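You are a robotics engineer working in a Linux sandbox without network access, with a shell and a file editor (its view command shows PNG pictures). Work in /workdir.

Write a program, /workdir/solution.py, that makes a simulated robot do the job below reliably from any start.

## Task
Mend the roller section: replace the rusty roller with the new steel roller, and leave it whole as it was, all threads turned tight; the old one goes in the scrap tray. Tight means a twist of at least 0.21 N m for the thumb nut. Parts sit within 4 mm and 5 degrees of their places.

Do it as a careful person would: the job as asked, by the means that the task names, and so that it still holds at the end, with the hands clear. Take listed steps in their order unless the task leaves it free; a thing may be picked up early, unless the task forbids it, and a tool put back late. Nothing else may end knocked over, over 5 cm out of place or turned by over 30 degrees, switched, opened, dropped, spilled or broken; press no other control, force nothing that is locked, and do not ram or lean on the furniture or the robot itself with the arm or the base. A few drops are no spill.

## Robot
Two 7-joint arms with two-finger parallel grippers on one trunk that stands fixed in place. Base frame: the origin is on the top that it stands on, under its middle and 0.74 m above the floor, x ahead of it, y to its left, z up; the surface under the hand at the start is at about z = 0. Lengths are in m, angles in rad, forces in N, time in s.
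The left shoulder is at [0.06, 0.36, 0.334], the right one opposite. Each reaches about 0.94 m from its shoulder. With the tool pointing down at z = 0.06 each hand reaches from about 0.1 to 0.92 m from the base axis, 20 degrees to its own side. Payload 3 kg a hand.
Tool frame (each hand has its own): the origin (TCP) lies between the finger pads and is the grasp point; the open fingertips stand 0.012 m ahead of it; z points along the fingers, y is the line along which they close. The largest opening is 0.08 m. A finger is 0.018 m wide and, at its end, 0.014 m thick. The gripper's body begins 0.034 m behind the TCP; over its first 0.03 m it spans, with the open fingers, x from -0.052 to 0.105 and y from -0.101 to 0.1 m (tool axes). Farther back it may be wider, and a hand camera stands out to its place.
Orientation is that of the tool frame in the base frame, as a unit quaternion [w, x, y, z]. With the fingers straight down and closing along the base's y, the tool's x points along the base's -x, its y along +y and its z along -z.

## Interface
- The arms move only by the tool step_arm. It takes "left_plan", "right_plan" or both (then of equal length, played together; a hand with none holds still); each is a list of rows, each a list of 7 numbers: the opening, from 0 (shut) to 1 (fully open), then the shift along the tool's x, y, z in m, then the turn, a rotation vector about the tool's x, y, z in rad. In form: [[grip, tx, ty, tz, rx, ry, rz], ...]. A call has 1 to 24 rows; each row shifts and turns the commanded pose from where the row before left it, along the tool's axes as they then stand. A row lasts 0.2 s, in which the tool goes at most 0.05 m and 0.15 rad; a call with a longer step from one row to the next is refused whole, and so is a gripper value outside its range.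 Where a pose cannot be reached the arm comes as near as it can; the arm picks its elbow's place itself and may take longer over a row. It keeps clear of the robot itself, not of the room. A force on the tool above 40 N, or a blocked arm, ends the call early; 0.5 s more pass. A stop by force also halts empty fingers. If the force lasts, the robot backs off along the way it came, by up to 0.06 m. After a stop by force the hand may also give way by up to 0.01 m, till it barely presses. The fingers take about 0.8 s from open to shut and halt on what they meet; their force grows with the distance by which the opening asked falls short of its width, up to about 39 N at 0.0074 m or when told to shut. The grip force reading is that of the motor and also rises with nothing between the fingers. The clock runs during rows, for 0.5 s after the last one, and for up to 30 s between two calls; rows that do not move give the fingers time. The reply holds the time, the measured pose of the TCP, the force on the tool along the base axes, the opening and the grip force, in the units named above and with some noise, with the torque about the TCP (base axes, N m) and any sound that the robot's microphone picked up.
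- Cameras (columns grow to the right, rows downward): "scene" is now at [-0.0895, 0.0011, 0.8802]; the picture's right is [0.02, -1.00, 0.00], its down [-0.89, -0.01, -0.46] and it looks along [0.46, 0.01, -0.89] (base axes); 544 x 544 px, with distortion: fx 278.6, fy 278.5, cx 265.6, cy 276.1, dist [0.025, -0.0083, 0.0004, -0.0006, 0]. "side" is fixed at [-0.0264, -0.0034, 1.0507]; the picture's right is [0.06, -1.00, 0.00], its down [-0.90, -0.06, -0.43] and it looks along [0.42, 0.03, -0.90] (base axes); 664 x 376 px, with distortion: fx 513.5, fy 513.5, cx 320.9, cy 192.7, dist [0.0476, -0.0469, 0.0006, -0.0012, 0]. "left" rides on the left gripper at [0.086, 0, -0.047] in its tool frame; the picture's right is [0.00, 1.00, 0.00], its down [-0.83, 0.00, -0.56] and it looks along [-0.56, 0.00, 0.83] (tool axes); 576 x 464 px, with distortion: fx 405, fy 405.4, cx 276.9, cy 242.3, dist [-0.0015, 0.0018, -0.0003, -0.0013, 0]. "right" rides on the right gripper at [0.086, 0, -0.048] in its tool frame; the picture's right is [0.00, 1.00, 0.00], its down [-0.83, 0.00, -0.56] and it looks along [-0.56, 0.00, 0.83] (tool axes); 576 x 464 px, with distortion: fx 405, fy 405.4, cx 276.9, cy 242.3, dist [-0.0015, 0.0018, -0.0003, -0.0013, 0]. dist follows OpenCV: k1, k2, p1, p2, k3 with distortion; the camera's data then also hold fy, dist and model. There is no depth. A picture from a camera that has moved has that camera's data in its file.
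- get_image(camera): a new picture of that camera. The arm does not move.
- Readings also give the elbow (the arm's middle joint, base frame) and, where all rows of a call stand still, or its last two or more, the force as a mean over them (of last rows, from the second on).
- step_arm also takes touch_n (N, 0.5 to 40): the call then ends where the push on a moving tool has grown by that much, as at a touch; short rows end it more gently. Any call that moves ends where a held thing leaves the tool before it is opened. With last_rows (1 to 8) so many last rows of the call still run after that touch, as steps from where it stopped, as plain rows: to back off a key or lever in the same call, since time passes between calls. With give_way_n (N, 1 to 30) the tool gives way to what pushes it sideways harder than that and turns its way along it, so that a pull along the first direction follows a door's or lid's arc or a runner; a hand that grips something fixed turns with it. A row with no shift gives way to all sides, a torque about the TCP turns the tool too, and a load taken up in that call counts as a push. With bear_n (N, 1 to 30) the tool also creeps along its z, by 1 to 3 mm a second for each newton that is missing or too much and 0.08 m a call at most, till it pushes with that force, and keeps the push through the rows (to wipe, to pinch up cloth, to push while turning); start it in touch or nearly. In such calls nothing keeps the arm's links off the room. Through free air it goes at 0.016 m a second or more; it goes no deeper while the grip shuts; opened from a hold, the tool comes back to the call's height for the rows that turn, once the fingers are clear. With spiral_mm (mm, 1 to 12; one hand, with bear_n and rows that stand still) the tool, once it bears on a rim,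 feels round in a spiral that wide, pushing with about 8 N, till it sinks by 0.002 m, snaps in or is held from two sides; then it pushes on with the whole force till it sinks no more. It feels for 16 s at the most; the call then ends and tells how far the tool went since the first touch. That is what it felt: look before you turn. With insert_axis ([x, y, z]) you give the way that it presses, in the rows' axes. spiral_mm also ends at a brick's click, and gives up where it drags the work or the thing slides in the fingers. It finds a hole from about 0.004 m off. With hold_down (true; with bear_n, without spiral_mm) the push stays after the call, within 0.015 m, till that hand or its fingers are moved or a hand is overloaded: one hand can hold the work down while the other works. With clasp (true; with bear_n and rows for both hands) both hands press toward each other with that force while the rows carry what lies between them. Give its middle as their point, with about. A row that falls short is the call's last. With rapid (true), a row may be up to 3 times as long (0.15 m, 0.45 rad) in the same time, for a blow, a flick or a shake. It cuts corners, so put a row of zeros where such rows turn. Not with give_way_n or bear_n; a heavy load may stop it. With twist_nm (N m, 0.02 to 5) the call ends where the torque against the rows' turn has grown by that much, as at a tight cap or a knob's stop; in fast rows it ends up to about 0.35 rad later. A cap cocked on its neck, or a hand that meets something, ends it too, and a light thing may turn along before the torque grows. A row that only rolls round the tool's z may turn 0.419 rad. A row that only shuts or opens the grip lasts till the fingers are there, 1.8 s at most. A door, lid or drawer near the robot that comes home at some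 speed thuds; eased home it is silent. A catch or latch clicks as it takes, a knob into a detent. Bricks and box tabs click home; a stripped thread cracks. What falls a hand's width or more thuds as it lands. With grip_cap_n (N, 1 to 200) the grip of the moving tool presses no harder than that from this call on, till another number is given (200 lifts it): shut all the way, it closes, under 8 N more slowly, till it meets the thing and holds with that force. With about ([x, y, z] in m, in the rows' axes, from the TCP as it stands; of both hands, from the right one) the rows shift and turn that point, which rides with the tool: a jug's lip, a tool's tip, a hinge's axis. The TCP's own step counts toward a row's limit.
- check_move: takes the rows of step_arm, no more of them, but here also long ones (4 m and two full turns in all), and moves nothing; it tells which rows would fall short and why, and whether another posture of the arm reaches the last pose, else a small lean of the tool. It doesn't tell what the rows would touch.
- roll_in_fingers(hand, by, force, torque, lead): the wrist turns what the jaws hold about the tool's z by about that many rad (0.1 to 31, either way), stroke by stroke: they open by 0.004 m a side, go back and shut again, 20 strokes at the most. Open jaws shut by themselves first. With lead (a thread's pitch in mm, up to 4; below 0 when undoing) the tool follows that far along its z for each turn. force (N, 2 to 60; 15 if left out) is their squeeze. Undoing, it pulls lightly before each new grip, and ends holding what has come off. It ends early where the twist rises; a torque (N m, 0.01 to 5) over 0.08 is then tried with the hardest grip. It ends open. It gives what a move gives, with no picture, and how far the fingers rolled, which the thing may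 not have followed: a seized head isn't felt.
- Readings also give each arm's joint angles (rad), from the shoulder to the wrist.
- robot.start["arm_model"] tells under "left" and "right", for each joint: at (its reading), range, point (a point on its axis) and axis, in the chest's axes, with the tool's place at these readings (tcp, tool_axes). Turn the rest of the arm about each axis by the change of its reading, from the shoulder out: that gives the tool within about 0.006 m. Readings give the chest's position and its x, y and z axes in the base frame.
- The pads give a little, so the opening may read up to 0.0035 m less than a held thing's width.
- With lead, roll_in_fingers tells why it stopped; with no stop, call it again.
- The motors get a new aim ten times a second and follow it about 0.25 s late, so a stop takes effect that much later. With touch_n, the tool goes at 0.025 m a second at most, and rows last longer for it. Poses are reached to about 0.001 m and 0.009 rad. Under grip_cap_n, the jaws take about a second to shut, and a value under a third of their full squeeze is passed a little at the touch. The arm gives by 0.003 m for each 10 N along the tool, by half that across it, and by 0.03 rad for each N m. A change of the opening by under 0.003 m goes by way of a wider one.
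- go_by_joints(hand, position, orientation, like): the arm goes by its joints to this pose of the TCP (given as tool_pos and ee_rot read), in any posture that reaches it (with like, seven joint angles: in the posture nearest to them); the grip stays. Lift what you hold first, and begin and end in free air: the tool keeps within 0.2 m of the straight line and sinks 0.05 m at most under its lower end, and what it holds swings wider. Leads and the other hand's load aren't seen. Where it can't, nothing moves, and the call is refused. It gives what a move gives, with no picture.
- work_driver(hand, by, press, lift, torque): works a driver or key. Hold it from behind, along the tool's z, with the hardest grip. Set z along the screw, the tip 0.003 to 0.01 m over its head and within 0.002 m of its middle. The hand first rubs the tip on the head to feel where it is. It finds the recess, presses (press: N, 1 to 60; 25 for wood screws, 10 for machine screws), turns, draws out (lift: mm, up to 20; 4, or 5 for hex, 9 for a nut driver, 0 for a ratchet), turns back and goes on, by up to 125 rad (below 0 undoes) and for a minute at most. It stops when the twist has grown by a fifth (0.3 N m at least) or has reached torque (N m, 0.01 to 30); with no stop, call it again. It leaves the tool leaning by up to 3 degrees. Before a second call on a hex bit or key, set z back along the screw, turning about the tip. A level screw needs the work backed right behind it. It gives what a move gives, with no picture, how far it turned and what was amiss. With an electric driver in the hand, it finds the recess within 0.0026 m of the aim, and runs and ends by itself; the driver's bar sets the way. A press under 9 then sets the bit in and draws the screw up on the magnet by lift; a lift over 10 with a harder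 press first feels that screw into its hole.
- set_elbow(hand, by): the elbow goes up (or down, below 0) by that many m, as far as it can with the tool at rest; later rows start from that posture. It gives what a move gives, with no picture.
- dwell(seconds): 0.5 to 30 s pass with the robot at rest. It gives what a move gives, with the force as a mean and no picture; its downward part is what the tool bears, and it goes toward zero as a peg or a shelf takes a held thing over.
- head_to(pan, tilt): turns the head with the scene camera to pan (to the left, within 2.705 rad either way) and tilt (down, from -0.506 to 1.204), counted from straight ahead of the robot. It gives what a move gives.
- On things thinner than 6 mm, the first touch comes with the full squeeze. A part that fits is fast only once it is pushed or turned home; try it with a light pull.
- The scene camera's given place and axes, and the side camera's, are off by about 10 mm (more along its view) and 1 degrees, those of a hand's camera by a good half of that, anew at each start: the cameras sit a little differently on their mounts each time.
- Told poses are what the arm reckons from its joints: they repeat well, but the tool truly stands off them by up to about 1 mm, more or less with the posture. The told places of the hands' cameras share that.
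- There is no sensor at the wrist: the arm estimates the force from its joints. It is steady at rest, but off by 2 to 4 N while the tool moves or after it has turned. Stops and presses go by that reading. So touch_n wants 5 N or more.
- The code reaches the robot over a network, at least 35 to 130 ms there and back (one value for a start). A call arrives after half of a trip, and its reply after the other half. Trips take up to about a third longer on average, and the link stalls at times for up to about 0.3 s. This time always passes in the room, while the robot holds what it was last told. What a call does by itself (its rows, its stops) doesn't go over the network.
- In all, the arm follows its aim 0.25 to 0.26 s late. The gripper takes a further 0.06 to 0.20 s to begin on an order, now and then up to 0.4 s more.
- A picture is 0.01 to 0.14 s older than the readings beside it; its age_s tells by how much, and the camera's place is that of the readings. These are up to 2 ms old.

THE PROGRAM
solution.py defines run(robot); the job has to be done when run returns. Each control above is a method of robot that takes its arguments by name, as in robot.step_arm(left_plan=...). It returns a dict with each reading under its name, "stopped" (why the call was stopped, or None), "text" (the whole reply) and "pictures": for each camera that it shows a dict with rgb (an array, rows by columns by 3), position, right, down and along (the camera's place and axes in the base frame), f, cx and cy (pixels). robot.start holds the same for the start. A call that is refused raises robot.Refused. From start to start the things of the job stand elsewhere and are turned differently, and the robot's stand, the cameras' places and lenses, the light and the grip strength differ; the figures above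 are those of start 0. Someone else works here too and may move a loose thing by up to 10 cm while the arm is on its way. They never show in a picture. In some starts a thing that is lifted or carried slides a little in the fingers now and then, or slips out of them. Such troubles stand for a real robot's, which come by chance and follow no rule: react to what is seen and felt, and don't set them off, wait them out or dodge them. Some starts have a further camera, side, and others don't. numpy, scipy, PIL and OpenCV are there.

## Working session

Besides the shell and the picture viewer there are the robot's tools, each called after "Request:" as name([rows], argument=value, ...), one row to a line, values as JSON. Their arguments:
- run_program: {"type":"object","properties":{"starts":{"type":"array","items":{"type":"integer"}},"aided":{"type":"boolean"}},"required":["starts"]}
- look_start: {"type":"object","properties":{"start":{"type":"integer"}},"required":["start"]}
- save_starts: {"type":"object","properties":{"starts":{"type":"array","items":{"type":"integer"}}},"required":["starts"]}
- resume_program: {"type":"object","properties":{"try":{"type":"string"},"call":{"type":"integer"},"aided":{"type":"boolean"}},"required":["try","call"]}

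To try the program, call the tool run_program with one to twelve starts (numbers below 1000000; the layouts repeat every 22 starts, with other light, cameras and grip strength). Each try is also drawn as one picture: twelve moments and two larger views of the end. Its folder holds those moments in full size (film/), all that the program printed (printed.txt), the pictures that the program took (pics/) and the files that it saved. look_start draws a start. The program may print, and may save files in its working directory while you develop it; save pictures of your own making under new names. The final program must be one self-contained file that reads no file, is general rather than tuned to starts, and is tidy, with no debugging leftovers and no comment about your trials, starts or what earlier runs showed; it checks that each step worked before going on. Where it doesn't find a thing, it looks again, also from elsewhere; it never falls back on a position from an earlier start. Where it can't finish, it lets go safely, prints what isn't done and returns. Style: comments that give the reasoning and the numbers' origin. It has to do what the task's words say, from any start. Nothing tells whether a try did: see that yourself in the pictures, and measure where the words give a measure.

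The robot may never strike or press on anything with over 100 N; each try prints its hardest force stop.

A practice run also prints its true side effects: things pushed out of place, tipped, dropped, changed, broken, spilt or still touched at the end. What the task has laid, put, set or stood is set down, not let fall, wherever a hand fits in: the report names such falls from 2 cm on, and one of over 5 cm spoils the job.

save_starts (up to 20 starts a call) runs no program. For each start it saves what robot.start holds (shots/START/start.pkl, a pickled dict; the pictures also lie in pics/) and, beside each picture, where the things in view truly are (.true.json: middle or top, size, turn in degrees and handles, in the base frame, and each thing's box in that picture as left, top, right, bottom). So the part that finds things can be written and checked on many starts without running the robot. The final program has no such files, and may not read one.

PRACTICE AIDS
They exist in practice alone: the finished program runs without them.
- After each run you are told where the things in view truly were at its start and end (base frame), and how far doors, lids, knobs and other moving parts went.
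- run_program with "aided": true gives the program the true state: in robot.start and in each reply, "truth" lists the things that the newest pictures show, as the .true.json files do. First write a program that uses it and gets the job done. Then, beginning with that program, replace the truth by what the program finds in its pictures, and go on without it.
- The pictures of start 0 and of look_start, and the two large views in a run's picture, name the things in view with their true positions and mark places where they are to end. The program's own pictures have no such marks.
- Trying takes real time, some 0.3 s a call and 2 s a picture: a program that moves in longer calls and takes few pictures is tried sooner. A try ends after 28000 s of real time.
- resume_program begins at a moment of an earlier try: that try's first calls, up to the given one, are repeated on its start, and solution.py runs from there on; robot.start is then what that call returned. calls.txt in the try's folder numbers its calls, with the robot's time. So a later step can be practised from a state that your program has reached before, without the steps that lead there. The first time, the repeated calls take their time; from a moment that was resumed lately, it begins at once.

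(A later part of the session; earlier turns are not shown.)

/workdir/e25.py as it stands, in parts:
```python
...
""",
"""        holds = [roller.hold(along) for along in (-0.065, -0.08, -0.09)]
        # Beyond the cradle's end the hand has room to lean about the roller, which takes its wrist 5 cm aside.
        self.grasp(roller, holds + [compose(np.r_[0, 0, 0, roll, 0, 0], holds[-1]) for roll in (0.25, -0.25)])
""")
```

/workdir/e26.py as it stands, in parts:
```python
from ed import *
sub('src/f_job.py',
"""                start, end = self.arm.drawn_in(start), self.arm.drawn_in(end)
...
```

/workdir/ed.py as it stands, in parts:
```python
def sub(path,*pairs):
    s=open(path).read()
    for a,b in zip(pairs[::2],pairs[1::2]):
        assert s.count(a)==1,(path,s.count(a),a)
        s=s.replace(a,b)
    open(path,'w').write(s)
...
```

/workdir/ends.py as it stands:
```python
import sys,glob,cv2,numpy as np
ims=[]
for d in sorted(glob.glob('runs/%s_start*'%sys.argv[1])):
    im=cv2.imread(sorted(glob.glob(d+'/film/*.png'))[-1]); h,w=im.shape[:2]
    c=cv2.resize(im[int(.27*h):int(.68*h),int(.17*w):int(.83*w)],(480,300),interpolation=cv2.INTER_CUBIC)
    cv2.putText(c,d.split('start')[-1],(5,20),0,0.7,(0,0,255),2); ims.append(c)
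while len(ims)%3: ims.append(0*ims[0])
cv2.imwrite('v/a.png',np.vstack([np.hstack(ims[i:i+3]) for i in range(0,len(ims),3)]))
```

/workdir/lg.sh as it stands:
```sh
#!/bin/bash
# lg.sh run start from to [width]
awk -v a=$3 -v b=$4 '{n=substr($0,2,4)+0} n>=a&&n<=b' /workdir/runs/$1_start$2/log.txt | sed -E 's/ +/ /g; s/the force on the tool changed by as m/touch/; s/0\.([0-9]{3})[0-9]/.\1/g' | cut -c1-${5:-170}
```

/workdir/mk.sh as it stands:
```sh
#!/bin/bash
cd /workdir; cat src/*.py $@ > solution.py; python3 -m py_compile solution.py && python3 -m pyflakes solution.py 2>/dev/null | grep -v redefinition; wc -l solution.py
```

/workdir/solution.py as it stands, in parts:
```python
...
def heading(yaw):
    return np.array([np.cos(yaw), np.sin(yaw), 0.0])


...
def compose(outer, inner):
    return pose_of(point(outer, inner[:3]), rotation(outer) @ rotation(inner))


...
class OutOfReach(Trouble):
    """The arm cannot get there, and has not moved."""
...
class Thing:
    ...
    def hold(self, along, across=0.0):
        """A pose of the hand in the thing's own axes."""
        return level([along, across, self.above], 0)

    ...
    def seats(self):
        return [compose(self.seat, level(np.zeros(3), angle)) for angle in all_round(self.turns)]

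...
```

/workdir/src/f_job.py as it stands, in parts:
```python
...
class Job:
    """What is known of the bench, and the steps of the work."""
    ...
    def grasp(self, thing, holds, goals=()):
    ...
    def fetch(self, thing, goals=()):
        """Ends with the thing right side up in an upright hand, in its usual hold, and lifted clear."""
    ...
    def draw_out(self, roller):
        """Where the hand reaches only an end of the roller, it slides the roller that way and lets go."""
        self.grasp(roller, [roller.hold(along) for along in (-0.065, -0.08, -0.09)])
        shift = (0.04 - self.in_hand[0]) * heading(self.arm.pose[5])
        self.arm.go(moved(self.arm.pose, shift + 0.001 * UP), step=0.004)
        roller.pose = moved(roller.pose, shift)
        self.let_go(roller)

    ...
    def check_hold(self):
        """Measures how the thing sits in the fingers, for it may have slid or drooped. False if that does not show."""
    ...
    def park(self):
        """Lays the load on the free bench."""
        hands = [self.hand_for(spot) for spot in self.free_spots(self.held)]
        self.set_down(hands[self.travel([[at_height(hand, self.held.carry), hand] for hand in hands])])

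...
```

```bash
cd /workdir; ./lg.sh 054 375 80 200 400 | grep -v "unreachable"; grep -c unreachable runs/054_start375/log.txt
```

```text
[ 90 201] measure new roller 0.79 [ .202 .291 .025 -0. .004 1.3235] d [-1.2 0.6 -1.2 -0. -0.2 1.1] ERR [ 0.4 0.6 -2.3] -0.2 tilt 0 | 0:10/39 1:8/8 2:39/39 3:8/8 4:7/7 5:7/8
[ 90 201] best_fit new roller 0.79 [ .202 .291 .025 -0. .001 1.3216] ERR [ 0.4 0.6 -2.4] -0.3 tilt 0
[ 90 201] look pose [.319 .260 .319 0.006 .000 2.8929] [ 1.15 0.4 0.031 1.552 -0.012 1.196 -1.709]
[ 94 201] reach -0.1 0.203 [0.196 0.169 0.32 ] ok | ok | ok | ok
[ 98 201] reach -0.09 0.197 [0.204 0.174 0.32 ] short: row 5, 6 (row 5: the arm would meet the other arm; short by 0.2 | ok | ok | ok
[ 102 201] reach -0.085 0.194 [0.207 0.177 0.32 ] short: row 5, 6 (row 5: the arm would meet the other arm; short by 0.2 | ok | ok | ok
[ 106 201] reach -0.08 0.191 [0.211 0.18 0.32 ] short: row 5, 6 (row 5: the arm would meet the other arm; short by 0.2 | ok | ok | ok
[ 110 201] reach -0.075 0.188 [0.215 0.184 0.32 ] short: row 5, 6 (row 5: the arm would meet the other arm; short by 0.2 | short: row 7 (row 7: the arm would meet the robot's body; short by 0.0 | short: row 6 (row 6: the arm would meet the robot's body; short by 0.0 | short: row 7 (row 7: the arm would meet the robot's body; short by 0.0
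[ 114 201] reach -0.065 0.182 [0.223 0.191 0.32 ] short: row 5, 6 (row 5: the arm would meet the other arm; short by 0.2 | short: row 5, 6, 7 (row 5: the arm would meet the robot's body; short | short: row 5, 6 (row 5: the arm would meet the robot's body; short by | short: row 6, 7 (row 6: the arm would meet the robot's body; short by 
[ 117 213] measure new roller 0.82 [.202 .291 .025 0. .003 1.3253] d [ 0.2 -0.3 -0.1 0. -0.9 1.7] ERR [ 0.6 0.3 -2.4] -0.1 tilt 0 | 0:12/39 1:8/8 2:40/40 3:8/8 4:7/7 5:8/8
[ 129 213] draw_out new roller right
[ 132 222] measure new roller 0.95 [ .203 .290 .028 -0. -.003 1.321 ] d [ 1.1 -0.5 2.5 -0. -7.6 -4.3] ERR [ 1.7 -0.2 0.1] -0.3 tilt 0 | 0:28/28 2:27/28 3:30/30 5:31/36
[ 146 235] grasp new roller [ .181 0.203 .032 .000 -.002 1.3142] in [ 0.09 0. -0.005 -0. -0.004 -0. ] gap .039 F 34.4 q [ 1.4 0.6 -0. 2.1 0. 0.4 0. ]
[ 152 246] measure new roller 0.96 [ .191 .243 .026 -0. .001 1.3259] d [ 0.4 1.2 -1.2 -0. 5.5 4.9] ERR [ 1.4 0.7 -1.1] -0.0 tilt 0 | 0:59/66 1:14/14 2:67/67 3:13/13 4:10/11 5:10/10
[ 155 250] measure new roller 0.96 [ .191 .243 0.028 0. -.003 1.3252] d [ 0.3 -0.2 1.1 0. -5.5 -0.6] ERR [ 1.7 0.4 -0. ] -0.1 tilt 0 | 0:54/54 2:54/54 3:35/35 5:40/48
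[ 167 263] grasp new roller [ .179 .195 .032 -.002 -.003 1.327 ] in [ 0.05 0. -0.005 -0. -0.004 0. ] gap .039 F 33.7 q [ 1.4 0.6 -0. 2.1 0. 0.4 0. ]
[ 169 266] park right
[ 169 266] free_spots new roller [0.4 0.26 1.327] room 0.164
[ 173 280] stop: touch z .024 F [1.0, 1.0, -3.3] grip .039 33.8
[ 174 282] stop: touch z .024 F [-0.7, 1.5, -2.8] grip .039 34.0
[ 181 298] END cpu 46
12
```

```bash
cd /workdir && cat > e27.py <<'EOF'
from ed import *
sub('src/f_job.py',
"""        self.grasp(roller, [roller.hold(along) for along in (-0.065, -0.08, -0.09)])
        shift = (0.04 - self.in_hand[0]) * heading(self.arm.pose[5])
""",
"""        holds = [roller.hold(along) for along in (-0.065, -0.08, -0.09)]
        try:
            self.grasp(roller, holds)
            length = self.in_hand[0] - 0.04
        except OutOfReach:
            if roller.handled:
                raise
            # Leaning about the roller, the hand comes 2 cm nearer to the other arm's foot. Its body then hangs
            # lower than the rails, so it draws only as far as an upright hand needs.
            self.grasp(roller, [compose(np.r_[0, 0, 0, roll, 0, 0], holds[-1]) for roll in (0.25, -0.25)])
            length = 0.025
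        shift = -length * heading(self.arm.pose[5])
""")
EOF
python e27.py && ./mk.sh && awk 'length>120' solution.py; cp solution.py sol_v12.py; rm -rf src_v12; cp -r src src_v12; cat > x4.py <<'EOF'

def _only(self,thing):
    self.fetch(thing,[compose(self.frame.pose,s) for s in thing.seats()])
    self.check_hold()
    self.park()
_grasp4=Job.grasp
def _grasp5(self,thing,holds,goals=()):
    if not thing.handled and abs(holds[0][3])<0.1: raise OutOfReach('forced')
    return _grasp4(self,thing,holds,goals)
_run4=run
def run(robot):
    if 'truth' in robot.start:
        Job.grasp=_grasp5
        Job.steps=lambda self:iter([(lambda t:_only(self,t),self.new)])
    _run4(robot)
EOF
./mk.sh dbg.py x4.py
```

```text
1813 solution.py
1931 solution.py
```

Request:
run_program(starts=[375,388], aided=true)

```text
start 375: the program ran to its end; ended at 373 s after 178 calls; force stops 0; side effects: none; picture: runs/055_start375/film.png
truly, at the start (base frame, m): roller section frame middle [0.283, -0.036, 0.039], turned -94.0 degrees; steel roller middle [0.171, -0.028, 0.045], turned -94.0 degrees; steel roller middle [0.202, 0.291, 0.028], turned -104.0 degrees; steel roller middle [0.321, -0.039, 0.045], turned -94.0 degrees; steel roller middle [0.396, -0.044, 0.045], turned -94.0 degrees; yellow keeper bar middle [0.292, 0.078, 0.057], turned -94.0 degrees; yellow keeper bar middle [0.275, -0.15, 0.057], turned -94.0 degrees; thumb nut middle [0.292, 0.078, 0.072], turned -94.0 degrees; thumb nut middle [0.275, -0.15, 0.072], turned -94.0 degrees; rusty roller middle [0.246, -0.033, 0.045], turned -94.0 degrees; scrap tray top [0.265, -0.365, 0.004], turned -90.0 degrees; tool box lid middle [0.689, 0.42, 0.167], turned to -0.0 degrees (shut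 0.0, open 105.0); safety goggles middle [0.68, -0.57, 0.037], turned -65.0 degrees; leaflet middle [0.582, -0.101, 0.133], turned -87.0 degrees; tool box middle [0.69, 0.42, 0.062], turned -92.0 degrees; scrap tray middle [0.265, -0.365, 0.02], turned -90.0 degrees
truly, at the end (base frame, m): roller section frame middle [0.283, -0.036, 0.039], turned -94.0 degrees; steel roller middle [0.171, -0.028, 0.045], turned -94.0 degrees; steel roller middle [0.414, 0.245, 0.02], turned -126.0 degrees; steel roller middle [0.321, -0.039, 0.045], turned -94.0 degrees; steel roller middle [0.396, -0.044, 0.045], turned -94.0 degrees; yellow keeper bar middle [0.292, 0.078, 0.057], turned -94.0 degrees; yellow keeper bar middle [0.275, -0.15, 0.057], turned -94.0 degrees; thumb nut middle [0.292, 0.078, 0.072], turned -94.0 degrees; thumb nut middle [0.275, -0.15, 0.072], turned -94.0 degrees; rusty roller middle [0.246, -0.033, 0.045], turned -94.0 degrees; scrap tray top [0.265, -0.365, 0.004], turned -90.0 degrees
truly, parts that move: tool box lid turns from 0 (shut) to 105 (open) degrees: -0 at the start, -0 to -0 on the way, -0 at the end
[ 178   373] END cpu 64

start 388: the program ran to its end; ended at 281 s after 139 calls; force stops 0; side effects: none; picture: runs/055_start388/film.png
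truly, at the start (base frame, m): roller section frame middle [0.376, -0.003, 0.039], turned -90.0 degrees; steel roller middle [0.263, -0.003, 0.045], turned -90.0 degrees; steel roller middle [0.205, 0.283, 0.028], turned -102.0 degrees; steel roller middle [0.413, -0.003, 0.045], turned -90.0 degrees; steel roller middle [0.488, -0.003, 0.045], turned -90.0 degrees; yellow keeper bar middle [0.376, 0.111, 0.057], turned -90.0 degrees; yellow keeper bar middle [0.376, -0.117, 0.057], turned -90.0 degrees; thumb nut middle [0.376, 0.111, 0.072], turned -90.0 degrees; thumb nut middle [0.376, -0.117, 0.072], turned -90.0 degrees; rusty roller middle [0.338, -0.003, 0.045], turned -90.0 degrees; scrap tray top [0.265, -0.365, 0.004], turned -90.0 degrees; tool box lid middle [0.689, 0.42, 0.167], turned to -0.0 degrees (shut 0.0, open 105.0); leaflet middle [0.689, -0.054, 0.133], turned -87.0 degrees; scrap tray middle [0.265, -0.365, 0.02], turned -90.0 degrees; tool box middle [0.69, 0.42, 0.062], turned -92.0 degrees; safety goggles middle [0.68, -0.57, 0.037], turned -65.0 degrees
truly, at the end (base frame, m): roller section frame middle [0.376, -0.003, 0.039], turned -90.0 degrees; steel roller middle [0.263, -0.003, 0.045], turned -90.0 degrees; steel roller middle [0.31, 0.307, 0.02], turned -102.0 degrees; steel roller middle [0.413, -0.003, 0.045], turned -90.0 degrees; steel roller middle [0.488, -0.003, 0.045], turned -90.0 degrees; yellow keeper bar middle [0.376, 0.111, 0.057], turned -90.0 degrees; yellow keeper bar middle [0.376, -0.117, 0.057], turned -90.0 degrees; thumb nut middle [0.376, 0.111, 0.072], turned -90.0 degrees; thumb nut middle [0.376, -0.117, 0.072], turned -90.0 degrees; rusty roller middle [0.338, -0.003, 0.045], turned -90.0 degrees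; scrap tray top [0.265, -0.365, 0.004], turned -90.0 degrees
truly, parts that move: tool box lid turns from 0 (shut) to 105 (open) degrees: -0 at the start, -0 to -0 on the way, -0 at the end
[ 139   281] END cpu 43
```

```bash
cd /workdir && ./mk.sh; for s in 375 388; do ./lg.sh 055 $s 88 300 170 | grep -v "unreachable"; grep -c unreachable runs/055_start$s/log.txt; done
```

```text
1813 solution.py
[ 90 210] measure new roller 0.82 [ .202 .292 .025 0. -.000 1.3173] d [-0.5 1.1 -1.8 -0. 2.3 1.6] ERR [ 0.6 1.3 -2.9] -0.5 tilt 0 | 0:12/39 1:8/8 2:40/40 3:8/8 4:7/7 5:8/
[ 90 210] draw_out new roller right
[ 93 216] measure new roller 0.95 [ .204 .291 .027 0. -.001 1.3166] d [ 1.7 -1. 2.8 0. -1.1 -0.7] ERR [ 2.3 0.3 -0.1] -0.6 tilt 0 | 0:26/29 2:27/27 3:31/31 5:33/37
[ 102 225] grasp new roller [0.183 .204 .032 .247 .001 1.3166] in [ 0.09 0. -0.005 -0.25 -0.001 0. ] gap .039 F 33.9 q [ 1.3 0.6 0.1 2.1 0.4 0.5 -0.4]
[ 108 236] measure new roller 0.96 [ .197 .266 .027 -0. .000 1.3211] d [-0.7 -0.2 -0.9 -0. 2.2 4.5] ERR [ 1.3 0.8 -0.9] -0.3 tilt 0 | 0:59/66 1:14/14 2:66/67 3:13/13 4:10
[ 109 236] wary leg right [ 0.23 0.26 0.18 0. -0. 2.88]
[ 110 238] wary leg right [ 0.26 0.24 0.18 0. -0. 2.88]
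[ 111 240] wary leg right [ 0.24 0.15 0.18 0. -0. 3.67]
[ 112 245] wary leg right [0.22 0.19 0.18 0. 0. 4.46]
[ 113 247] wary leg right [0.19 0.22 0.07 0. 0. 4.46]
[ 115 254] wary leg right [0.19 0.22 0.07 0. 0. 4.46]
[ 117 254] measure new roller 0.99 [ .197 .266 0.028 -0. .000 1.3199] d [-0. -0. 0.9 0. -0.7 -1.3] ERR [1.3 0.8 0. ] -0.4 tilt 0 | 0:88/88 2:84/85
[ 127 264] grasp new roller [ .188 .217 .032 -.006 -.005 4.4614] in [-0.05 -0. -0.005 0. 0. 3.142] gap .040 F 33.5 q [ 1.1 0.6 0.2 2. -0.3 0.5 -2.9]
[ 129 267] park right
[ 129 267] free_spots new roller [0.385 0.26 1.3198] room 0.178
[ 130 267] wary leg right [ 0.19 0.22 0.07 -0.01 -0. 4.46]
[ 131 284] wary leg right [ 0.19 0.22 0.12 -0.01 -0. 4.46]
[ 132 287] wary leg right [ 0.32 0.17 0.12 -0. -0. 4.46]
[ 134 294] wary leg right [0.37 0.21 0.12 0. 0. 4.46]
[ 135 297] wary leg right [0.37 0.21 0.12 0. 0. 4.46]
[ 136 298] wary leg right [0.37 0.21 0.12 0. 0. 4.46]
[ 139 305] stop: touch z .025 F [-1.5, -1.3, -1.9] grip .039 32.6
[ 140 306] stop: touch z .025 F [0.2, -0.5, -3.2] grip .039 33.0
[ 146 319] measure new roller 0.87 [ .385 .260 0.019 -.001 -.004 1.327 ] d [ 0.9 0.2 -1.8 0. 3.7 4.3] ERR [ 1.6 -0.7 -1. ] 0.0 tilt 0 | 0:67/67 1:12/13 2:51/66 3:14/14 4:
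[ 149 324] measure new roller 0.92 [ .385 .260 .020 -.001 -.000 1.323 ] d [-0.4 0.6 1.1 -0. 4.1 -4. ] ERR [ 1.2 -0.1 0.1] -0.2 tilt 0 | 0:66/66 2:67/67 3:37/37 5:37/55
[ 162 336] grasp new roller [.376 .226 0.025 .002 .000 1.3214] in [ 0.035 0. -0.005 -0. -0.001 -0. ] gap .039 F 33.9 q [ 1.3 0.8 -0.2 1.7 0.2 0.6 -0.4]
[ 165 339] check_hold new roller True 0.83 [35.3 0.8 -5. 0. 6.2 1.8] ERR [0.1 0.3 0.4] -0.2 tilt 1 | 0:48/48 2:28/48 3:57/57 5:62/82
[ 165 339] park right
[ 165 339] free_spots new roller [0.415 0.245 .930] room 0.150
[ 169 355] stop: touch z .024 F [2.1, -1.6, -2.9] grip .039 33.9
[ 170 356] stop: touch z .024 F [-0.7, 0.2, -2.8] grip .039 33.9
[ 178 373] END cpu 64
0
[ 91 209] measure new roller 0.92 [ .203 .282 .027 -0. -.000 1.3573] d [ 0.8 -1.4 1.5 -0. 2.9 -0.3] ERR [-1.1 -0.2 -0.8] -0.2 tilt 0 | 0:32/36 1:5/6 2:36/36 3:9/9 4:2/2 5
[ 91 209] draw_out new roller right
[ 94 212] measure new roller 0.97 [ .204 .282 .028 0. -0.005 1.3557] d [ 0.5 -0.6 1.5 0. -4.7 -1.6] ERR [-0.6 -0.7 0.7] -0.3 tilt 0 | 0:30/30 2:28/28 3:33/33 5:36/40
[ 101 220] grasp new roller [ .186 .193 .033 .249 -.002 1.3492] in [ 0.09 0. -0.005 -0.25 -0.005 0.001] gap .039 F 39.0 q [ 1.2 0.6 0.2 2.1 0.3 0.5 -0.4]
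[ 107 229] measure new roller 0.89 [ .198 .259 .027 -0. -.000 1.3533] d [-0.7 1.2 -1. -0. 4.8 -2.4] ERR [-0.8 0.1 -0.3] -0.5 tilt 0 | 0:60/66 1:10/11 2:66/67 3:16/16 4:4/
[ 110 233] measure new roller 0.95 [ .198 .258 .028 0. -.002 1.3534] d [ 0.3 -0.8 0.7 0. -2.4 0.1] ERR [-0.5 -0.7 0.3] -0.5 tilt 0 | 0:59/59 2:59/59 3:37/37 5:43/54
[ 124 246] grasp new roller [ .187 0.21 0.033 .007 -.003 1.3454] in [ 0.05 0. -0.005 -0. -0.003 0. ] gap .039 F 39.0 q [ 1.3 0.6 0. 2.1 -0. 0.5 0. ]
[ 127 249] check_hold new roller True 0.79 [49.4 -0.2 -5.9 -0. 25. 0.2] ERR [-0.5 -0.9 0.1] -0.6 tilt 1 | 0:33/34 2:20/33 3:60/60 5:49/83
[ 127 249] park right
[ 127 249] free_spots new roller [0.31 0.305 1.3513] room 0.161
[ 131 264] stop: touch z .025 F [-0.7, -1.4, -2.6] grip .039 39.4
[ 132 265] stop: touch z .025 F [-0.1, -0.6, -2.6] grip .039 38.7
[ 139 281] END cpu 43
0
```

```bash
cd /workdir && cmp solution.py sol_v12.py && diff sol_v11.py solution.py
```

```text
940c940,941
<                 start, end = self.arm.drawn_in(start), self.arm.drawn_in(end)
---
>                 # High up the reach is shorter, and the hand's wide body passes the other arm's shoulder.
>                 start, end = (moved(self.arm.drawn_in(pose), self.arm.retreat(pose)) for pose in (start, end))
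1465,1466c1466,1477
<         self.grasp(roller, [roller.hold(along) for along in (-0.065, -0.08, -0.09)])
<         shift = (0.04 - self.in_hand[0]) * heading(self.arm.pose[5])
---
>         holds = [roller.hold(along) for along in (-0.065, -0.08, -0.09)]
>         try:
>             self.grasp(roller, holds)
>             length = self.in_hand[0] - 0.04
>         except OutOfReach:
>             if roller.handled:
>                 raise
>             # Leaning about the roller, the hand comes 2 cm nearer to the other arm's foot. Its body then hangs
>             # lower than the rails, so it draws only as far as an upright hand needs.
>             self.grasp(roller, [compose(np.r_[0, 0, 0, roll, 0, 0], holds[-1]) for roll in (0.25, -0.25)])
>             length = 0.025
>         shift = -length * heading(self.arm.pose[5])
```

Request:
run_program(starts=[397,409,410,413])

```text
start 397: the program ran to its end; ended at 1347 s after 616 calls; force stops 1, the hardest at 40 N; side effects: none; picture: runs/056_start397/film.png
truly, at the start (base frame, m): roller section frame middle [0.283, -0.036, 0.039], turned -94.0 degrees; steel roller middle [0.171, -0.028, 0.045], turned -94.0 degrees; steel roller middle [0.202, 0.291, 0.028], turned -104.0 degrees; steel roller middle [0.321, -0.039, 0.045], turned -94.0 degrees; steel roller middle [0.396, -0.044, 0.045], turned -94.0 degrees; yellow keeper bar middle [0.292, 0.078, 0.057], turned -94.0 degrees; yellow keeper bar middle [0.275, -0.15, 0.057], turned -94.0 degrees; thumb nut middle [0.292, 0.078, 0.072], turned -94.0 degrees; thumb nut middle [0.275, -0.15, 0.072], turned -94.0 degrees; rusty roller middle [0.246, -0.033, 0.045], turned -94.0 degrees; scrap tray top [0.265, -0.365, 0.004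], turned -90.0 degrees; leaflet middle [0.582, -0.101, 0.133], turned -87.0 degrees; safety goggles middle [0.68, -0.57, 0.037], turned -65.0 degrees; scrap tray middle [0.265, -0.365, 0.02], turned -90.0 degrees; tool box lid middle [0.689, 0.42, 0.167], turned to -0.0 degrees (shut 0.0, open 105.0)
truly, at the end (base frame, m): roller section frame middle [0.283, -0.036, 0.039], turned -94.0 degrees; steel roller middle [0.171, -0.028, 0.045], turned -94.0 degrees; steel roller middle [0.245, -0.033, 0.045], turned 86.0 degrees; steel roller middle [0.32, -0.039, 0.045], turned -94.0 degrees; steel roller middle [0.395, -0.044, 0.045], turned -94.0 degrees; yellow keeper bar middle [0.291, 0.078, 0.057], turned -94.0 degrees; yellow keeper bar middle [0.275, -0.15, 0.057], turned -94.0 degrees; thumb nut middle [0.291, 0.078, 0.072], turned 100.0 degrees; thumb nut middle [0.275, -0.15, 0.072], turned -166.0 degrees; rusty roller middle [0.265, -0.367, 0.024], turned -90.0 degrees; scrap tray top [0.265, -0.365, 0.004], turned -90.0 degrees
truly, parts that move: tool box lid turns from 0 (shut) to 105 (open) degrees: -0 at the start, -0 to -0 on the way, -0 at the end

start 409: the program ran to its end; ended at 1306 s after 590 calls; force stops 0; side effects: none; picture: runs/056_start409/film.png
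truly, at the start (base frame, m): roller section frame middle [0.362, 0.07, 0.039], turned -88.0 degrees; steel roller middle [0.25, 0.065, 0.045], turned -88.0 degrees; steel roller middle [0.22, 0.329, 0.028], turned -125.0 degrees; steel roller middle [0.399, 0.072, 0.045], turned -88.0 degrees; steel roller middle [0.474, 0.075, 0.045], turned -88.0 degrees; yellow keeper bar middle [0.357, 0.184, 0.057], turned -88.0 degrees; yellow keeper bar middle [0.367, -0.044, 0.057], turned -88.0 degrees; thumb nut middle [0.357, 0.184, 0.072], turned -88.0 degrees; thumb nut middle [0.367, -0.044, 0.072], turned -88.0 degrees; rusty roller middle [0.324, 0.069, 0.045], turned -88.0 degrees; scrap tray top [0.265, -0.265, 0.004], turned -90.0 degrees; leaflet middle [0.696, 0.02, 0.133], turned -88.0 degrees; tool box lid middle [0.689, 0.52, 0.167], turned to -0.0 degrees (shut 0.0, open 105.0); tool box middle [0.69, 0.52, 0.062], turned -92.0 degrees
truly, at the end (base frame, m): roller section frame middle [0.361, 0.069, 0.039], turned -88.0 degrees; steel roller middle [0.249, 0.065, 0.045], turned -88.0 degrees; steel roller middle [0.324, 0.068, 0.045], turned 92.0 degrees; steel roller middle [0.399, 0.071, 0.045], turned -88.0 degrees; steel roller middle [0.474, 0.074, 0.045], turned -88.0 degrees; yellow keeper bar middle [0.356, 0.184, 0.057], turned -88.0 degrees; yellow keeper bar middle [0.366, -0.044, 0.057], turned -88.0 degrees; thumb nut middle [0.357, 0.183, 0.072], turned 138.0 degrees; thumb nut middle [0.366, -0.044, 0.072], turned 143.0 degrees; rusty roller middle [0.266, -0.266, 0.024], turned -90.0 degrees; scrap tray top [0.265, -0.265, 0.004], turned -90.0 degrees
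truly, parts that move: tool box lid turns from 0 (shut) to 105 (open) degrees: -0 at the start, -0 to -0 on the way, -0 at the end

start 410: the program ran to its end; ended at 1334 s after 598 calls; force stops 0; side effects: none; picture: runs/056_start410/film.png
truly, at the start (base frame, m): roller section frame middle [0.376, -0.003, 0.039], turned -90.0 degrees; steel roller middle [0.263, -0.003, 0.045], turned -90.0 degrees; steel roller middle [0.205, 0.283, 0.028], turned -102.0 degrees; steel roller middle [0.413, -0.003, 0.045], turned -90.0 degrees; steel roller middle [0.488, -0.003, 0.045], turned -90.0 degrees; yellow keeper bar middle [0.376, 0.111, 0.057], turned -90.0 degrees; yellow keeper bar middle [0.376, -0.117, 0.057], turned -90.0 degrees; thumb nut middle [0.376, 0.111, 0.072], turned -90.0 degrees; thumb nut middle [0.376, -0.117, 0.072], turned -90.0 degrees; rusty roller middle [0.338, -0.003, 0.045], turned -90.0 degrees; scrap tray top [0.265, -0.365, 0.004], turned -90.0 degrees; leaflet middle [0.689, -0.054, 0.133], turned -87.0 degrees; tool box lid middle [0.689, 0.42, 0.167], turned to -0.0 degrees (shut 0.0, open 105.0); scrap tray middle [0.265, -0.365, 0.02], turned -90.0 degrees; tool box middle [0.69, 0.42, 0.062], turned -92.0 degrees; safety goggles middle [0.68, -0.57, 0.037], turned -65.0 degrees
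truly, at the end (base frame, m): roller section frame middle [0.376, -0.003, 0.039], turned -90.0 degrees; steel roller middle [0.263, -0.003, 0.045], turned -90.0 degrees; steel roller middle [0.337, -0.003, 0.045], turned 90.0 degrees; steel roller middle [0.413, -0.003, 0.045], turned -90.0 degrees; steel roller middle [0.488, -0.003, 0.045], turned -90.0 degrees; yellow keeper bar middle [0.375, 0.111, 0.057], turned -90.0 degrees; yellow keeper bar middle [0.375, -0.117, 0.057], turned -90.0 degrees; thumb nut middle [0.375, 0.111, 0.072], turned 143.0 degrees; thumb nut middle [0.376, -0.117, 0.072], turned 163.0 degrees; rusty roller middle [0.267, -0.365, 0.024], turned -91.0 degrees; scrap tray top [0.265, -0.365, 0.004], turned -90.0 degrees
truly, parts that move: tool box lid turns from 0 (shut) to 105 (open) degrees: -0 at the start, -0 to -0 on the way, -0 at the end

start 413: the program ran to its end; ended at 1251 s after 562 calls; force stops 0; side effects: none; picture: runs/056_start413/film.png
truly, at the start (base frame, m): roller section frame middle [0.282, -0.134, 0.039], turned -88.0 degrees; steel roller middle [0.17, -0.138, 0.045], turned -88.0 degrees; steel roller middle [0.158, 0.145, 0.028], turned -120.0 degrees; steel roller middle [0.32, -0.133, 0.045], turned -88.0 degrees; steel roller middle [0.395, -0.131, 0.045], turned -88.0 degrees; yellow keeper bar middle [0.279, -0.02, 0.057], turned -88.0 degrees; yellow keeper bar middle [0.286, -0.248, 0.057], turned -88.0 degrees; thumb nut middle [0.279, -0.02, 0.072], turned -88.0 degrees; thumb nut middle [0.286, -0.248, 0.072], turned -88.0 degrees; rusty roller middle [0.245, -0.136, 0.045], turned -88.0 degrees; scrap tray top [0.265, -0.465, 0.004], turned -90.0 degrees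; leaflet middle [0.665, -0.235, 0.133], turned -98.0 degrees; scrap tray middle [0.265, -0.465, 0.02], turned -90.0 degrees; tool box lid middle [0.689, 0.32, 0.167], turned to -0.0 degrees (shut 0.0, open 105.0); safety goggles middle [0.68, -0.67, 0.037], turned -65.0 degrees
truly, at the end (base frame, m): roller section frame middle [0.282, -0.134, 0.039], turned -88.0 degrees; steel roller middle [0.17, -0.138, 0.045], turned -88.0 degrees; steel roller middle [0.245, -0.136, 0.045], turned -88.0 degrees; steel roller middle [0.32, -0.133, 0.045], turned -88.0 degrees; steel roller middle [0.395, -0.131, 0.045], turned -88.0 degrees; yellow keeper bar middle [0.279, -0.021, 0.057], turned -88.0 degrees; yellow keeper bar middle [0.286, -0.248, 0.057], turned -88.0 degrees; thumb nut middle [0.279, -0.02, 0.072], turned 122.0 degrees; thumb nut middle [0.286, -0.248, 0.072], turned 117.0 degrees; rusty roller middle [0.267, -0.456, 0.024], turned -91.0 degrees; scrap tray top [0.265, -0.465, 0.004], turned -90.0 degrees
truly, parts that move: tool box lid turns from 0 (shut) to 105 (open) degrees: -0 at the start, -0 to -0 on the way, -0 at the end
```

```bash
cd /workdir; cmp solution.py sol_v12.py; grep -v -E "^[0-9]+ +[0-9.]+ s [a-z_]+$" runs/056_start397/calls.txt | head; cat runs/056_start397/printed.txt
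```

```text
(no output)
```

Request:
run_program(starts=[396,400,402,407,411,417])

```text
start 396: the program ran to its end; ended at 1348 s after 584 calls; force stops 0; side effects: none; picture: runs/057_start396/film.png
truly, at the start (base frame, m): roller section frame middle [0.354, 0.014, 0.039], turned -80.0 degrees; steel roller middle [0.244, -0.006, 0.045], turned -80.0 degrees; steel roller middle [0.273, 0.345, 0.028], turned -71.0 degrees; steel roller middle [0.391, 0.021, 0.045], turned -80.0 degrees; steel roller middle [0.465, 0.034, 0.045], turned -80.0 degrees; yellow keeper bar middle [0.334, 0.127, 0.057], turned -80.0 degrees; yellow keeper bar middle [0.374, -0.098, 0.057], turned -80.0 degrees; thumb nut middle [0.334, 0.127, 0.072], turned -80.0 degrees; thumb nut middle [0.374, -0.098, 0.072], turned -80.0 degrees; rusty roller middle [0.317, 0.008, 0.045], turned -80.0 degrees; scrap tray top [0.265, -0.315, 0.004], turned -90.0 degrees; tool box lid middle [0.689, 0.47, 0.167], turned to -0.0 degrees (shut 0.0, open 105.0); leaflet middle [0.695, -0.045, 0.133], turned -91.0 degrees; tool box middle [0.69, 0.47, 0.062], turned -92.0 degrees; safety goggles middle [0.68, -0.52, 0.037], turned -65.0 degrees; scrap tray middle [0.265, -0.315, 0.02], turned -90.0 degrees
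truly, at the end (base frame, m): roller section frame middle [0.354, 0.014, 0.039], turned -80.0 degrees; steel roller middle [0.243, -0.006, 0.045], turned -80.0 degrees; steel roller middle [0.317, 0.006, 0.045], turned 100.0 degrees; steel roller middle [0.391, 0.021, 0.045], turned -80.0 degrees; steel roller middle [0.465, 0.034, 0.045], turned -80.0 degrees; yellow keeper bar middle [0.333, 0.127, 0.057], turned -80.0 degrees; yellow keeper bar middle [0.375, -0.098, 0.057], turned -80.0 degrees; thumb nut middle [0.334, 0.127, 0.072], turned -140.0 degrees; thumb nut middle [0.374, -0.098, 0.072], turned 174.0 degrees; rusty roller middle [0.267, -0.316, 0.024], turned -90.0 degrees; scrap tray top [0.265, -0.315, 0.004], turned -90.0 degrees
truly, parts that move: tool box lid turns from 0 (shut) to 105 (open) degrees: -0 at the start, -0 to -0 on the way, -0 at the end

start 400: the program ran to its end; ended at 1316 s after 578 calls; force stops 1, the hardest at 40 N; side effects: none; picture: runs/057_start400/film.png
truly, at the start (base frame, m): roller section frame middle [0.276, 0.13, 0.039], turned -81.0 degrees; steel roller middle [0.165, 0.113, 0.045], turned -81.0 degrees; steel roller middle [0.256, 0.428, 0.028], turned -56.0 degrees; steel roller middle [0.313, 0.136, 0.045], turned -81.0 degrees; steel roller middle [0.387, 0.147, 0.045], turned -81.0 degrees; yellow keeper bar middle [0.259, 0.243, 0.057], turned -81.0 degrees; yellow keeper bar middle [0.293, 0.017, 0.057], turned -81.0 degrees; thumb nut middle [0.259, 0.243, 0.072], turned -81.0 degrees; thumb nut middle [0.293, 0.017, 0.072], turned -81.0 degrees; rusty roller middle [0.239, 0.124, 0.045], turned -81.0 degrees; scrap tray top [0.265, -0.215, 0.004], turned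 -90.0 degrees; tool box lid middle [0.689, 0.57, 0.167], turned to -0.0 degrees (shut 0.0, open 105.0); leaflet middle [0.64, 0.071, 0.133], turned -75.0 degrees; tool box middle [0.69, 0.57, 0.062], turned -92.0 degrees; roller cradle middle [0.256, 0.428, 0.01], turned -56.0 degrees; safety goggles middle [0.68, -0.42, 0.037], turned -65.0 degrees
truly, at the end (base frame, m): roller section frame middle [0.276, 0.129, 0.039], turned -81.0 degrees; steel roller middle [0.165, 0.113, 0.045], turned -81.0 degrees; steel roller middle [0.239, 0.124, 0.045], turned -81.0 degrees; steel roller middle [0.313, 0.135, 0.045], turned -81.0 degrees; steel roller middle [0.387, 0.146, 0.045], turned -81.0 degrees; yellow keeper bar middle [0.259, 0.243, 0.057], turned -81.0 degrees; yellow keeper bar middle [0.293, 0.016, 0.057], turned -81.0 degrees; thumb nut middle [0.259, 0.242, 0.072], turned 173.0 degrees; thumb nut middle [0.293, 0.017, 0.072], turned 54.0 degrees; rusty roller middle [0.265, -0.216, 0.024], turned 90.0 degrees; scrap tray top [0.265, -0.215, 0.004], turned -90.0 degrees
truly, parts that move: tool box lid turns from 0 (shut) to 105 (open) degrees: -0 at the start, -0 to -0 on the way, -0 at the end

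start 402: the program ran to its end; ended at 1261 s after 569 calls; force stops 0; side effects: none; picture: runs/057_start402/film.png
truly, at the start (base frame, m): roller section frame middle [0.341, -0.013, 0.039], turned -89.0 degrees; steel roller middle [0.228, -0.015, 0.045], turned -89.0 degrees; steel roller middle [0.245, 0.268, 0.028], turned -69.0 degrees; steel roller middle [0.378, -0.013, 0.045], turned -89.0 degrees; steel roller middle [0.453, -0.011, 0.045], turned -89.0 degrees; yellow keeper bar middle [0.339, 0.101, 0.057], turned -89.0 degrees; yellow keeper bar middle [0.343, -0.127, 0.057], turned -89.0 degrees; thumb nut middle [0.339, 0.101, 0.072], turned -89.0 degrees; thumb nut middle [0.343, -0.127, 0.072], turned -89.0 degrees; rusty roller middle [0.303, -0.014, 0.045], turned -89.0 degrees; scrap tray top [0.265, -0.365, 0.004], turned -90.0 degrees; leaflet middle [0.623, -0.059, 0.133], turned -94.0 degrees; tool box lid middle [0.689, 0.42, 0.167], turned to -0.0 degrees (shut 0.0, open 105.0); tool box middle [0.69, 0.42, 0.062], turned -92.0 degrees; safety goggles middle [0.68, -0.57, 0.037], turned -65.0 degrees; roller cradle middle [0.245, 0.268, 0.01], turned -69.0 degrees
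truly, at the end (base frame, m): roller section frame middle [0.341, -0.013, 0.039], turned -89.0 degrees; steel roller middle [0.228, -0.015, 0.045], turned -89.0 degrees; steel roller middle [0.303, -0.013, 0.045], turned 91.0 degrees; steel roller middle [0.378, -0.013, 0.045], turned -89.0 degrees; steel roller middle [0.453, -0.011, 0.045], turned -89.0 degrees; yellow keeper bar middle [0.339, 0.101, 0.057], turned -89.0 degrees; yellow keeper bar middle [0.343, -0.127, 0.057], turned -89.0 degrees; thumb nut middle [0.339, 0.101, 0.072], turned -142.0 degrees; thumb nut middle [0.343, -0.127, 0.072], turned -24.0 degrees; rusty roller middle [0.265, -0.367, 0.024], turned -91.0 degrees; scrap tray top [0.265, -0.365, 0.004], turned -90.0 degrees
truly, parts that move: tool box lid turns from 0 (shut) to 105 (open) degrees: -0 at the start, -0 to -0 on the way, -0 at the end

start 407: the program ran to its end; ended at 1327 s after 585 calls; force stops 0; side effects: none; picture: runs/057_start407/film.png
truly, at the start (base frame, m): roller section frame middle [0.309, -0.143, 0.039], turned -97.0 degrees; steel roller middle [0.197, -0.131, 0.045], turned -97.0 degrees; steel roller middle [0.176, 0.14, 0.028], turned -95.0 degrees; steel roller middle [0.346, -0.148, 0.045], turned -97.0 degrees; steel roller middle [0.421, -0.156, 0.045], turned -97.0 degrees; yellow keeper bar middle [0.322, -0.03, 0.057], turned -97.0 degrees; yellow keeper bar middle [0.296, -0.257, 0.057], turned -97.0 degrees; thumb nut middle [0.322, -0.03, 0.072], turned -97.0 degrees; thumb nut middle [0.296, -0.257, 0.072], turned -97.0 degrees; rusty roller middle [0.272, -0.139, 0.045], turned -97.0 degrees; scrap tray top [0.265, -0.465, 0.004], turned -90.0 degrees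; leaflet middle [0.655, -0.273, 0.133], turned -83.0 degrees; tool box lid middle [0.689, 0.32, 0.167], turned to -0.0 degrees (shut 0.0, open 105.0); scrap tray middle [0.265, -0.465, 0.02], turned -90.0 degrees; safety goggles middle [0.68, -0.67, 0.037], turned -65.0 degrees; tool box middle [0.69, 0.32, 0.062], turned -92.0 degrees
truly, at the end (base frame, m): roller section frame middle [0.309, -0.143, 0.039], turned -97.0 degrees; steel roller middle [0.197, -0.13, 0.045], turned -97.0 degrees; steel roller middle [0.272, -0.138, 0.045], turned -97.0 degrees; steel roller middle [0.346, -0.147, 0.045], turned -97.0 degrees; steel roller middle [0.421, -0.156, 0.045], turned -97.0 degrees; yellow keeper bar middle [0.322, -0.03, 0.057], turned -97.0 degrees; yellow keeper bar middle [0.295, -0.257, 0.057], turned -97.0 degrees; thumb nut middle [0.322, -0.03, 0.072], turned 135.0 degrees; thumb nut middle [0.296, -0.256, 0.072], turned 166.0 degrees; rusty roller middle [0.266, -0.457, 0.024], turned -90.0 degrees; scrap tray top [0.265, -0.465, 0.004], turned -90.0 degrees
truly, parts that move: tool box lid turns from 0 (shut) to 105 (open) degrees: -0 at the start, -0 to -0 on the way, -0 at the end
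Trouble: the keeper is no longer where it was.

start 411: the program ran to its end; ended at 1299 s after 596 calls; force stops 0; side effects: none; picture: runs/057_start411/film.png
truly, at the start (base frame, m): roller section frame middle [0.336, -0.126, 0.039], turned -89.0 degrees; steel roller middle [0.223, -0.128, 0.045], turned -89.0 degrees; steel roller middle [0.174, 0.175, 0.02], turned 87.0 degrees; steel roller middle [0.373, -0.125, 0.045], turned -89.0 degrees; steel roller middle [0.448, -0.124, 0.045], turned -89.0 degrees; yellow keeper bar middle [0.333, -0.012, 0.057], turned -89.0 degrees; yellow keeper bar middle [0.338, -0.24, 0.057], turned -89.0 degrees; thumb nut middle [0.333, -0.012, 0.072], turned -89.0 degrees; thumb nut middle [0.338, -0.24, 0.072], turned -89.0 degrees; rusty roller middle [0.298, -0.127, 0.045], turned -89.0 degrees; scrap tray top [0.265, -0.465, 0.004], turned -90.0 degrees; leaflet middle [0.647, -0.129, 0.133], turned -87.0 degrees; scrap tray middle [0.265, -0.465, 0.02], turned -90.0 degrees; tool box lid middle [0.689, 0.32, 0.167], turned to -0.0 degrees (shut 0.0, open 105.0); roller cradle middle [0.25, 0.16, 0.01], turned -90.0 degrees
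truly, at the end (base frame, m): roller section frame middle [0.335, -0.125, 0.039], turned -89.0 degrees; steel roller middle [0.222, -0.126, 0.045], turned -89.0 degrees; steel roller middle [0.297, -0.125, 0.045], turned -89.0 degrees; steel roller middle [0.372, -0.123, 0.045], turned -89.0 degrees; steel roller middle [0.447, -0.122, 0.045], turned -89.0 degrees; yellow keeper bar middle [0.333, -0.011, 0.057], turned -89.0 degrees; yellow keeper bar middle [0.337, -0.239, 0.057], turned -89.0 degrees; thumb nut middle [0.333, -0.011, 0.072], turned -47.0 degrees; thumb nut middle [0.337, -0.239, 0.072], turned 162.0 degrees; rusty roller middle [0.266, -0.454, 0.024], turned -91.0 degrees; scrap tray top [0.265, -0.465, 0.004], turned -90.0 degrees
truly, parts that move: tool box lid turns from 0 (shut) to 105 (open) degrees: -0 at the start, -0 to -0 on the way, -0 at the end
Trouble: the left arm stopped in row 3 (left hand): the held thing left the tool; the commanded pose is now the measured one.

start 417: the program ran to its end; ended at 1219 s after 524 calls; force stops 0; side effects: none; picture: runs/057_start417/film.png
truly, at the start (base frame, m): roller section frame middle [0.394, -0.027, 0.039], turned -91.0 degrees; steel roller middle [0.281, -0.024, 0.045], turned -91.0 degrees; steel roller middle [0.136, 0.16, 0.02], turned -90.0 degrees; steel roller middle [0.431, -0.027, 0.045], turned -91.0 degrees; steel roller middle [0.506, -0.029, 0.045], turned -91.0 degrees; yellow keeper bar middle [0.396, 0.087, 0.057], turned -91.0 degrees; yellow keeper bar middle [0.391, -0.14, 0.057], turned -91.0 degrees; thumb nut middle [0.396, 0.087, 0.072], turned -91.0 degrees; thumb nut middle [0.391, -0.14, 0.072], turned -91.0 degrees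; rusty roller middle [0.356, -0.026, 0.045], turned -91.0 degrees; scrap tray top [0.265, -0.365, 0.004], turned -90.0 degrees; leaflet middle [0.684, -0.108, 0.133], turned -86.0 degrees; tool box lid middle [0.689, 0.42, 0.167], turned to -0.0 degrees (shut 0.0, open 105.0); scrap tray middle [0.265, -0.365, 0.02], turned -90.0 degrees; safety goggles middle [0.68, -0.57, 0.037], turned -65.0 degrees; tool box middle [0.69, 0.42, 0.062], turned -92.0 degrees
truly, at the end (base frame, m): roller section frame middle [0.393, -0.026, 0.039], turned -91.0 degrees; steel roller middle [0.281, -0.024, 0.045], turned -91.0 degrees; steel roller middle [0.355, -0.025, 0.045], turned 89.0 degrees; steel roller middle [0.431, -0.027, 0.045], turned -91.0 degrees; steel roller middle [0.506, -0.029, 0.045], turned -91.0 degrees; yellow keeper bar middle [0.396, 0.087, 0.057], turned -91.0 degrees; yellow keeper bar middle [0.391, -0.14, 0.057], turned -91.0 degrees; thumb nut middle [0.396, 0.088, 0.072], turned -52.0 degrees; thumb nut middle [0.391, -0.14, 0.072], turned 172.0 degrees; rusty roller middle [0.265, -0.367, 0.024], turned -90.0 degrees; scrap tray top [0.265, -0.365, 0.004], turned -90.0 degrees
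truly, parts that move: tool box lid turns from 0 (shut) to 105 (open) degrees: -0 at the start, -0 to -0 on the way, -0 at the end
```

```bash
cd /workdir; cmp solution.py sol_v12.py && cmp solution.py runs/057_start396/solution.py && echo "final = tried"; python ends.py '05[67]'
```

```text
final = tried
```

View /workdir/v/a.png

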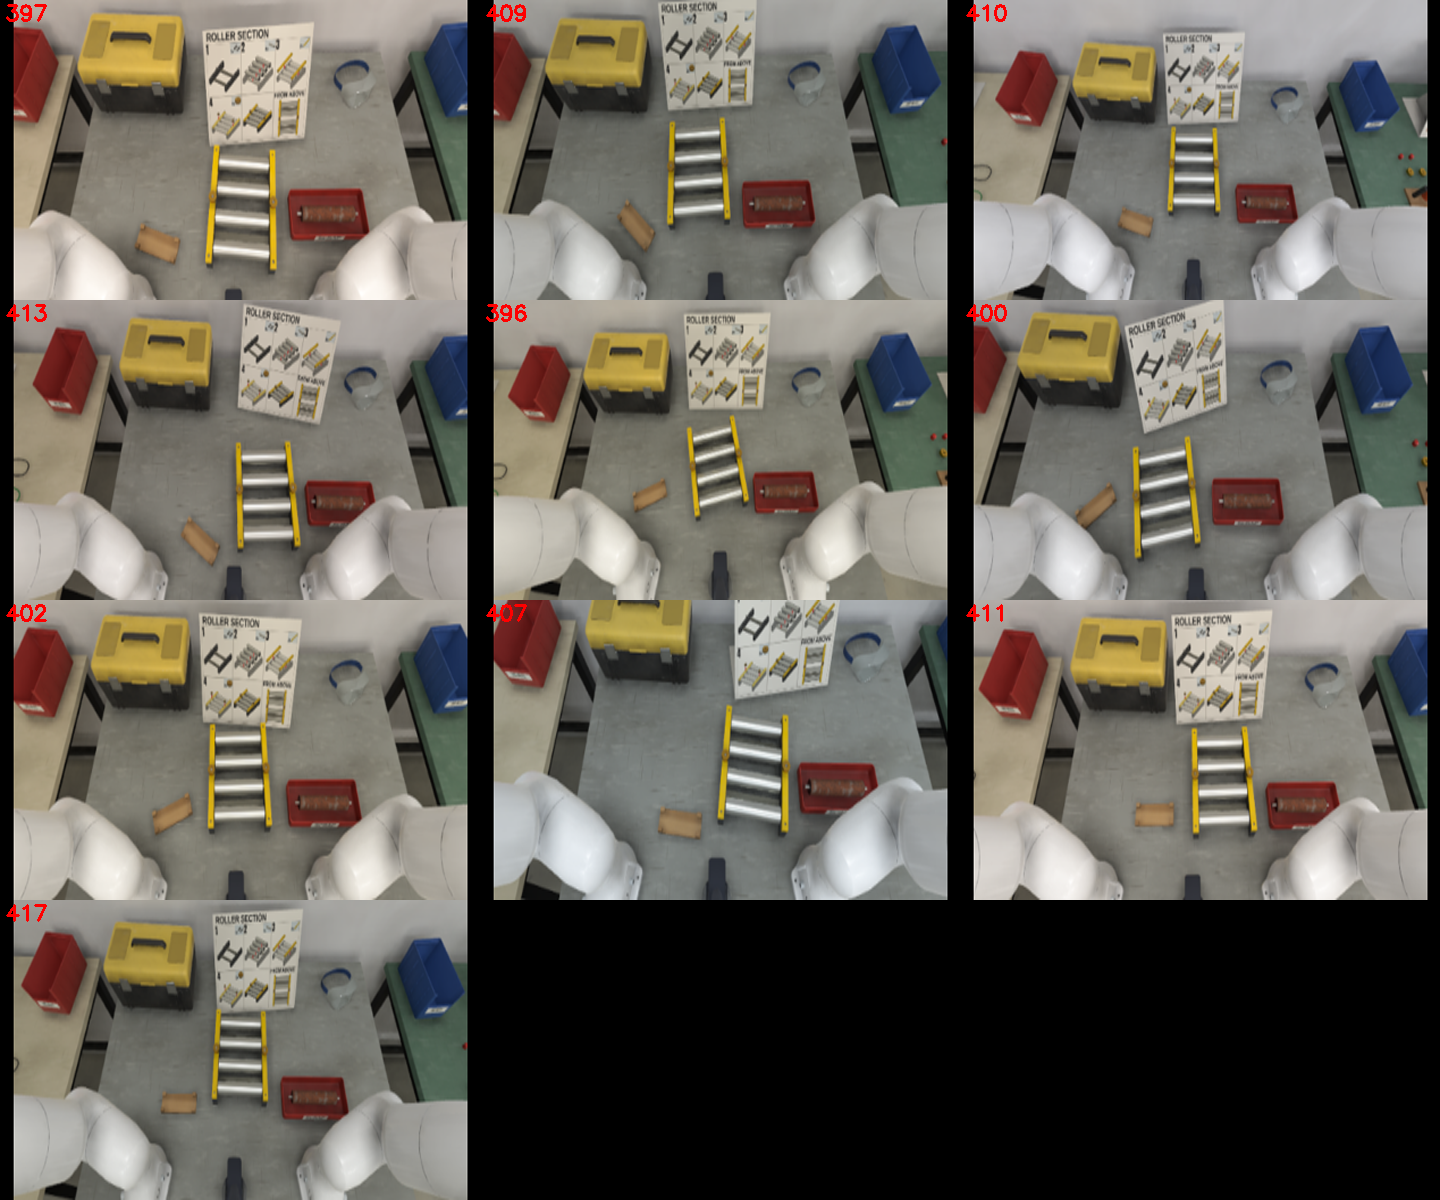

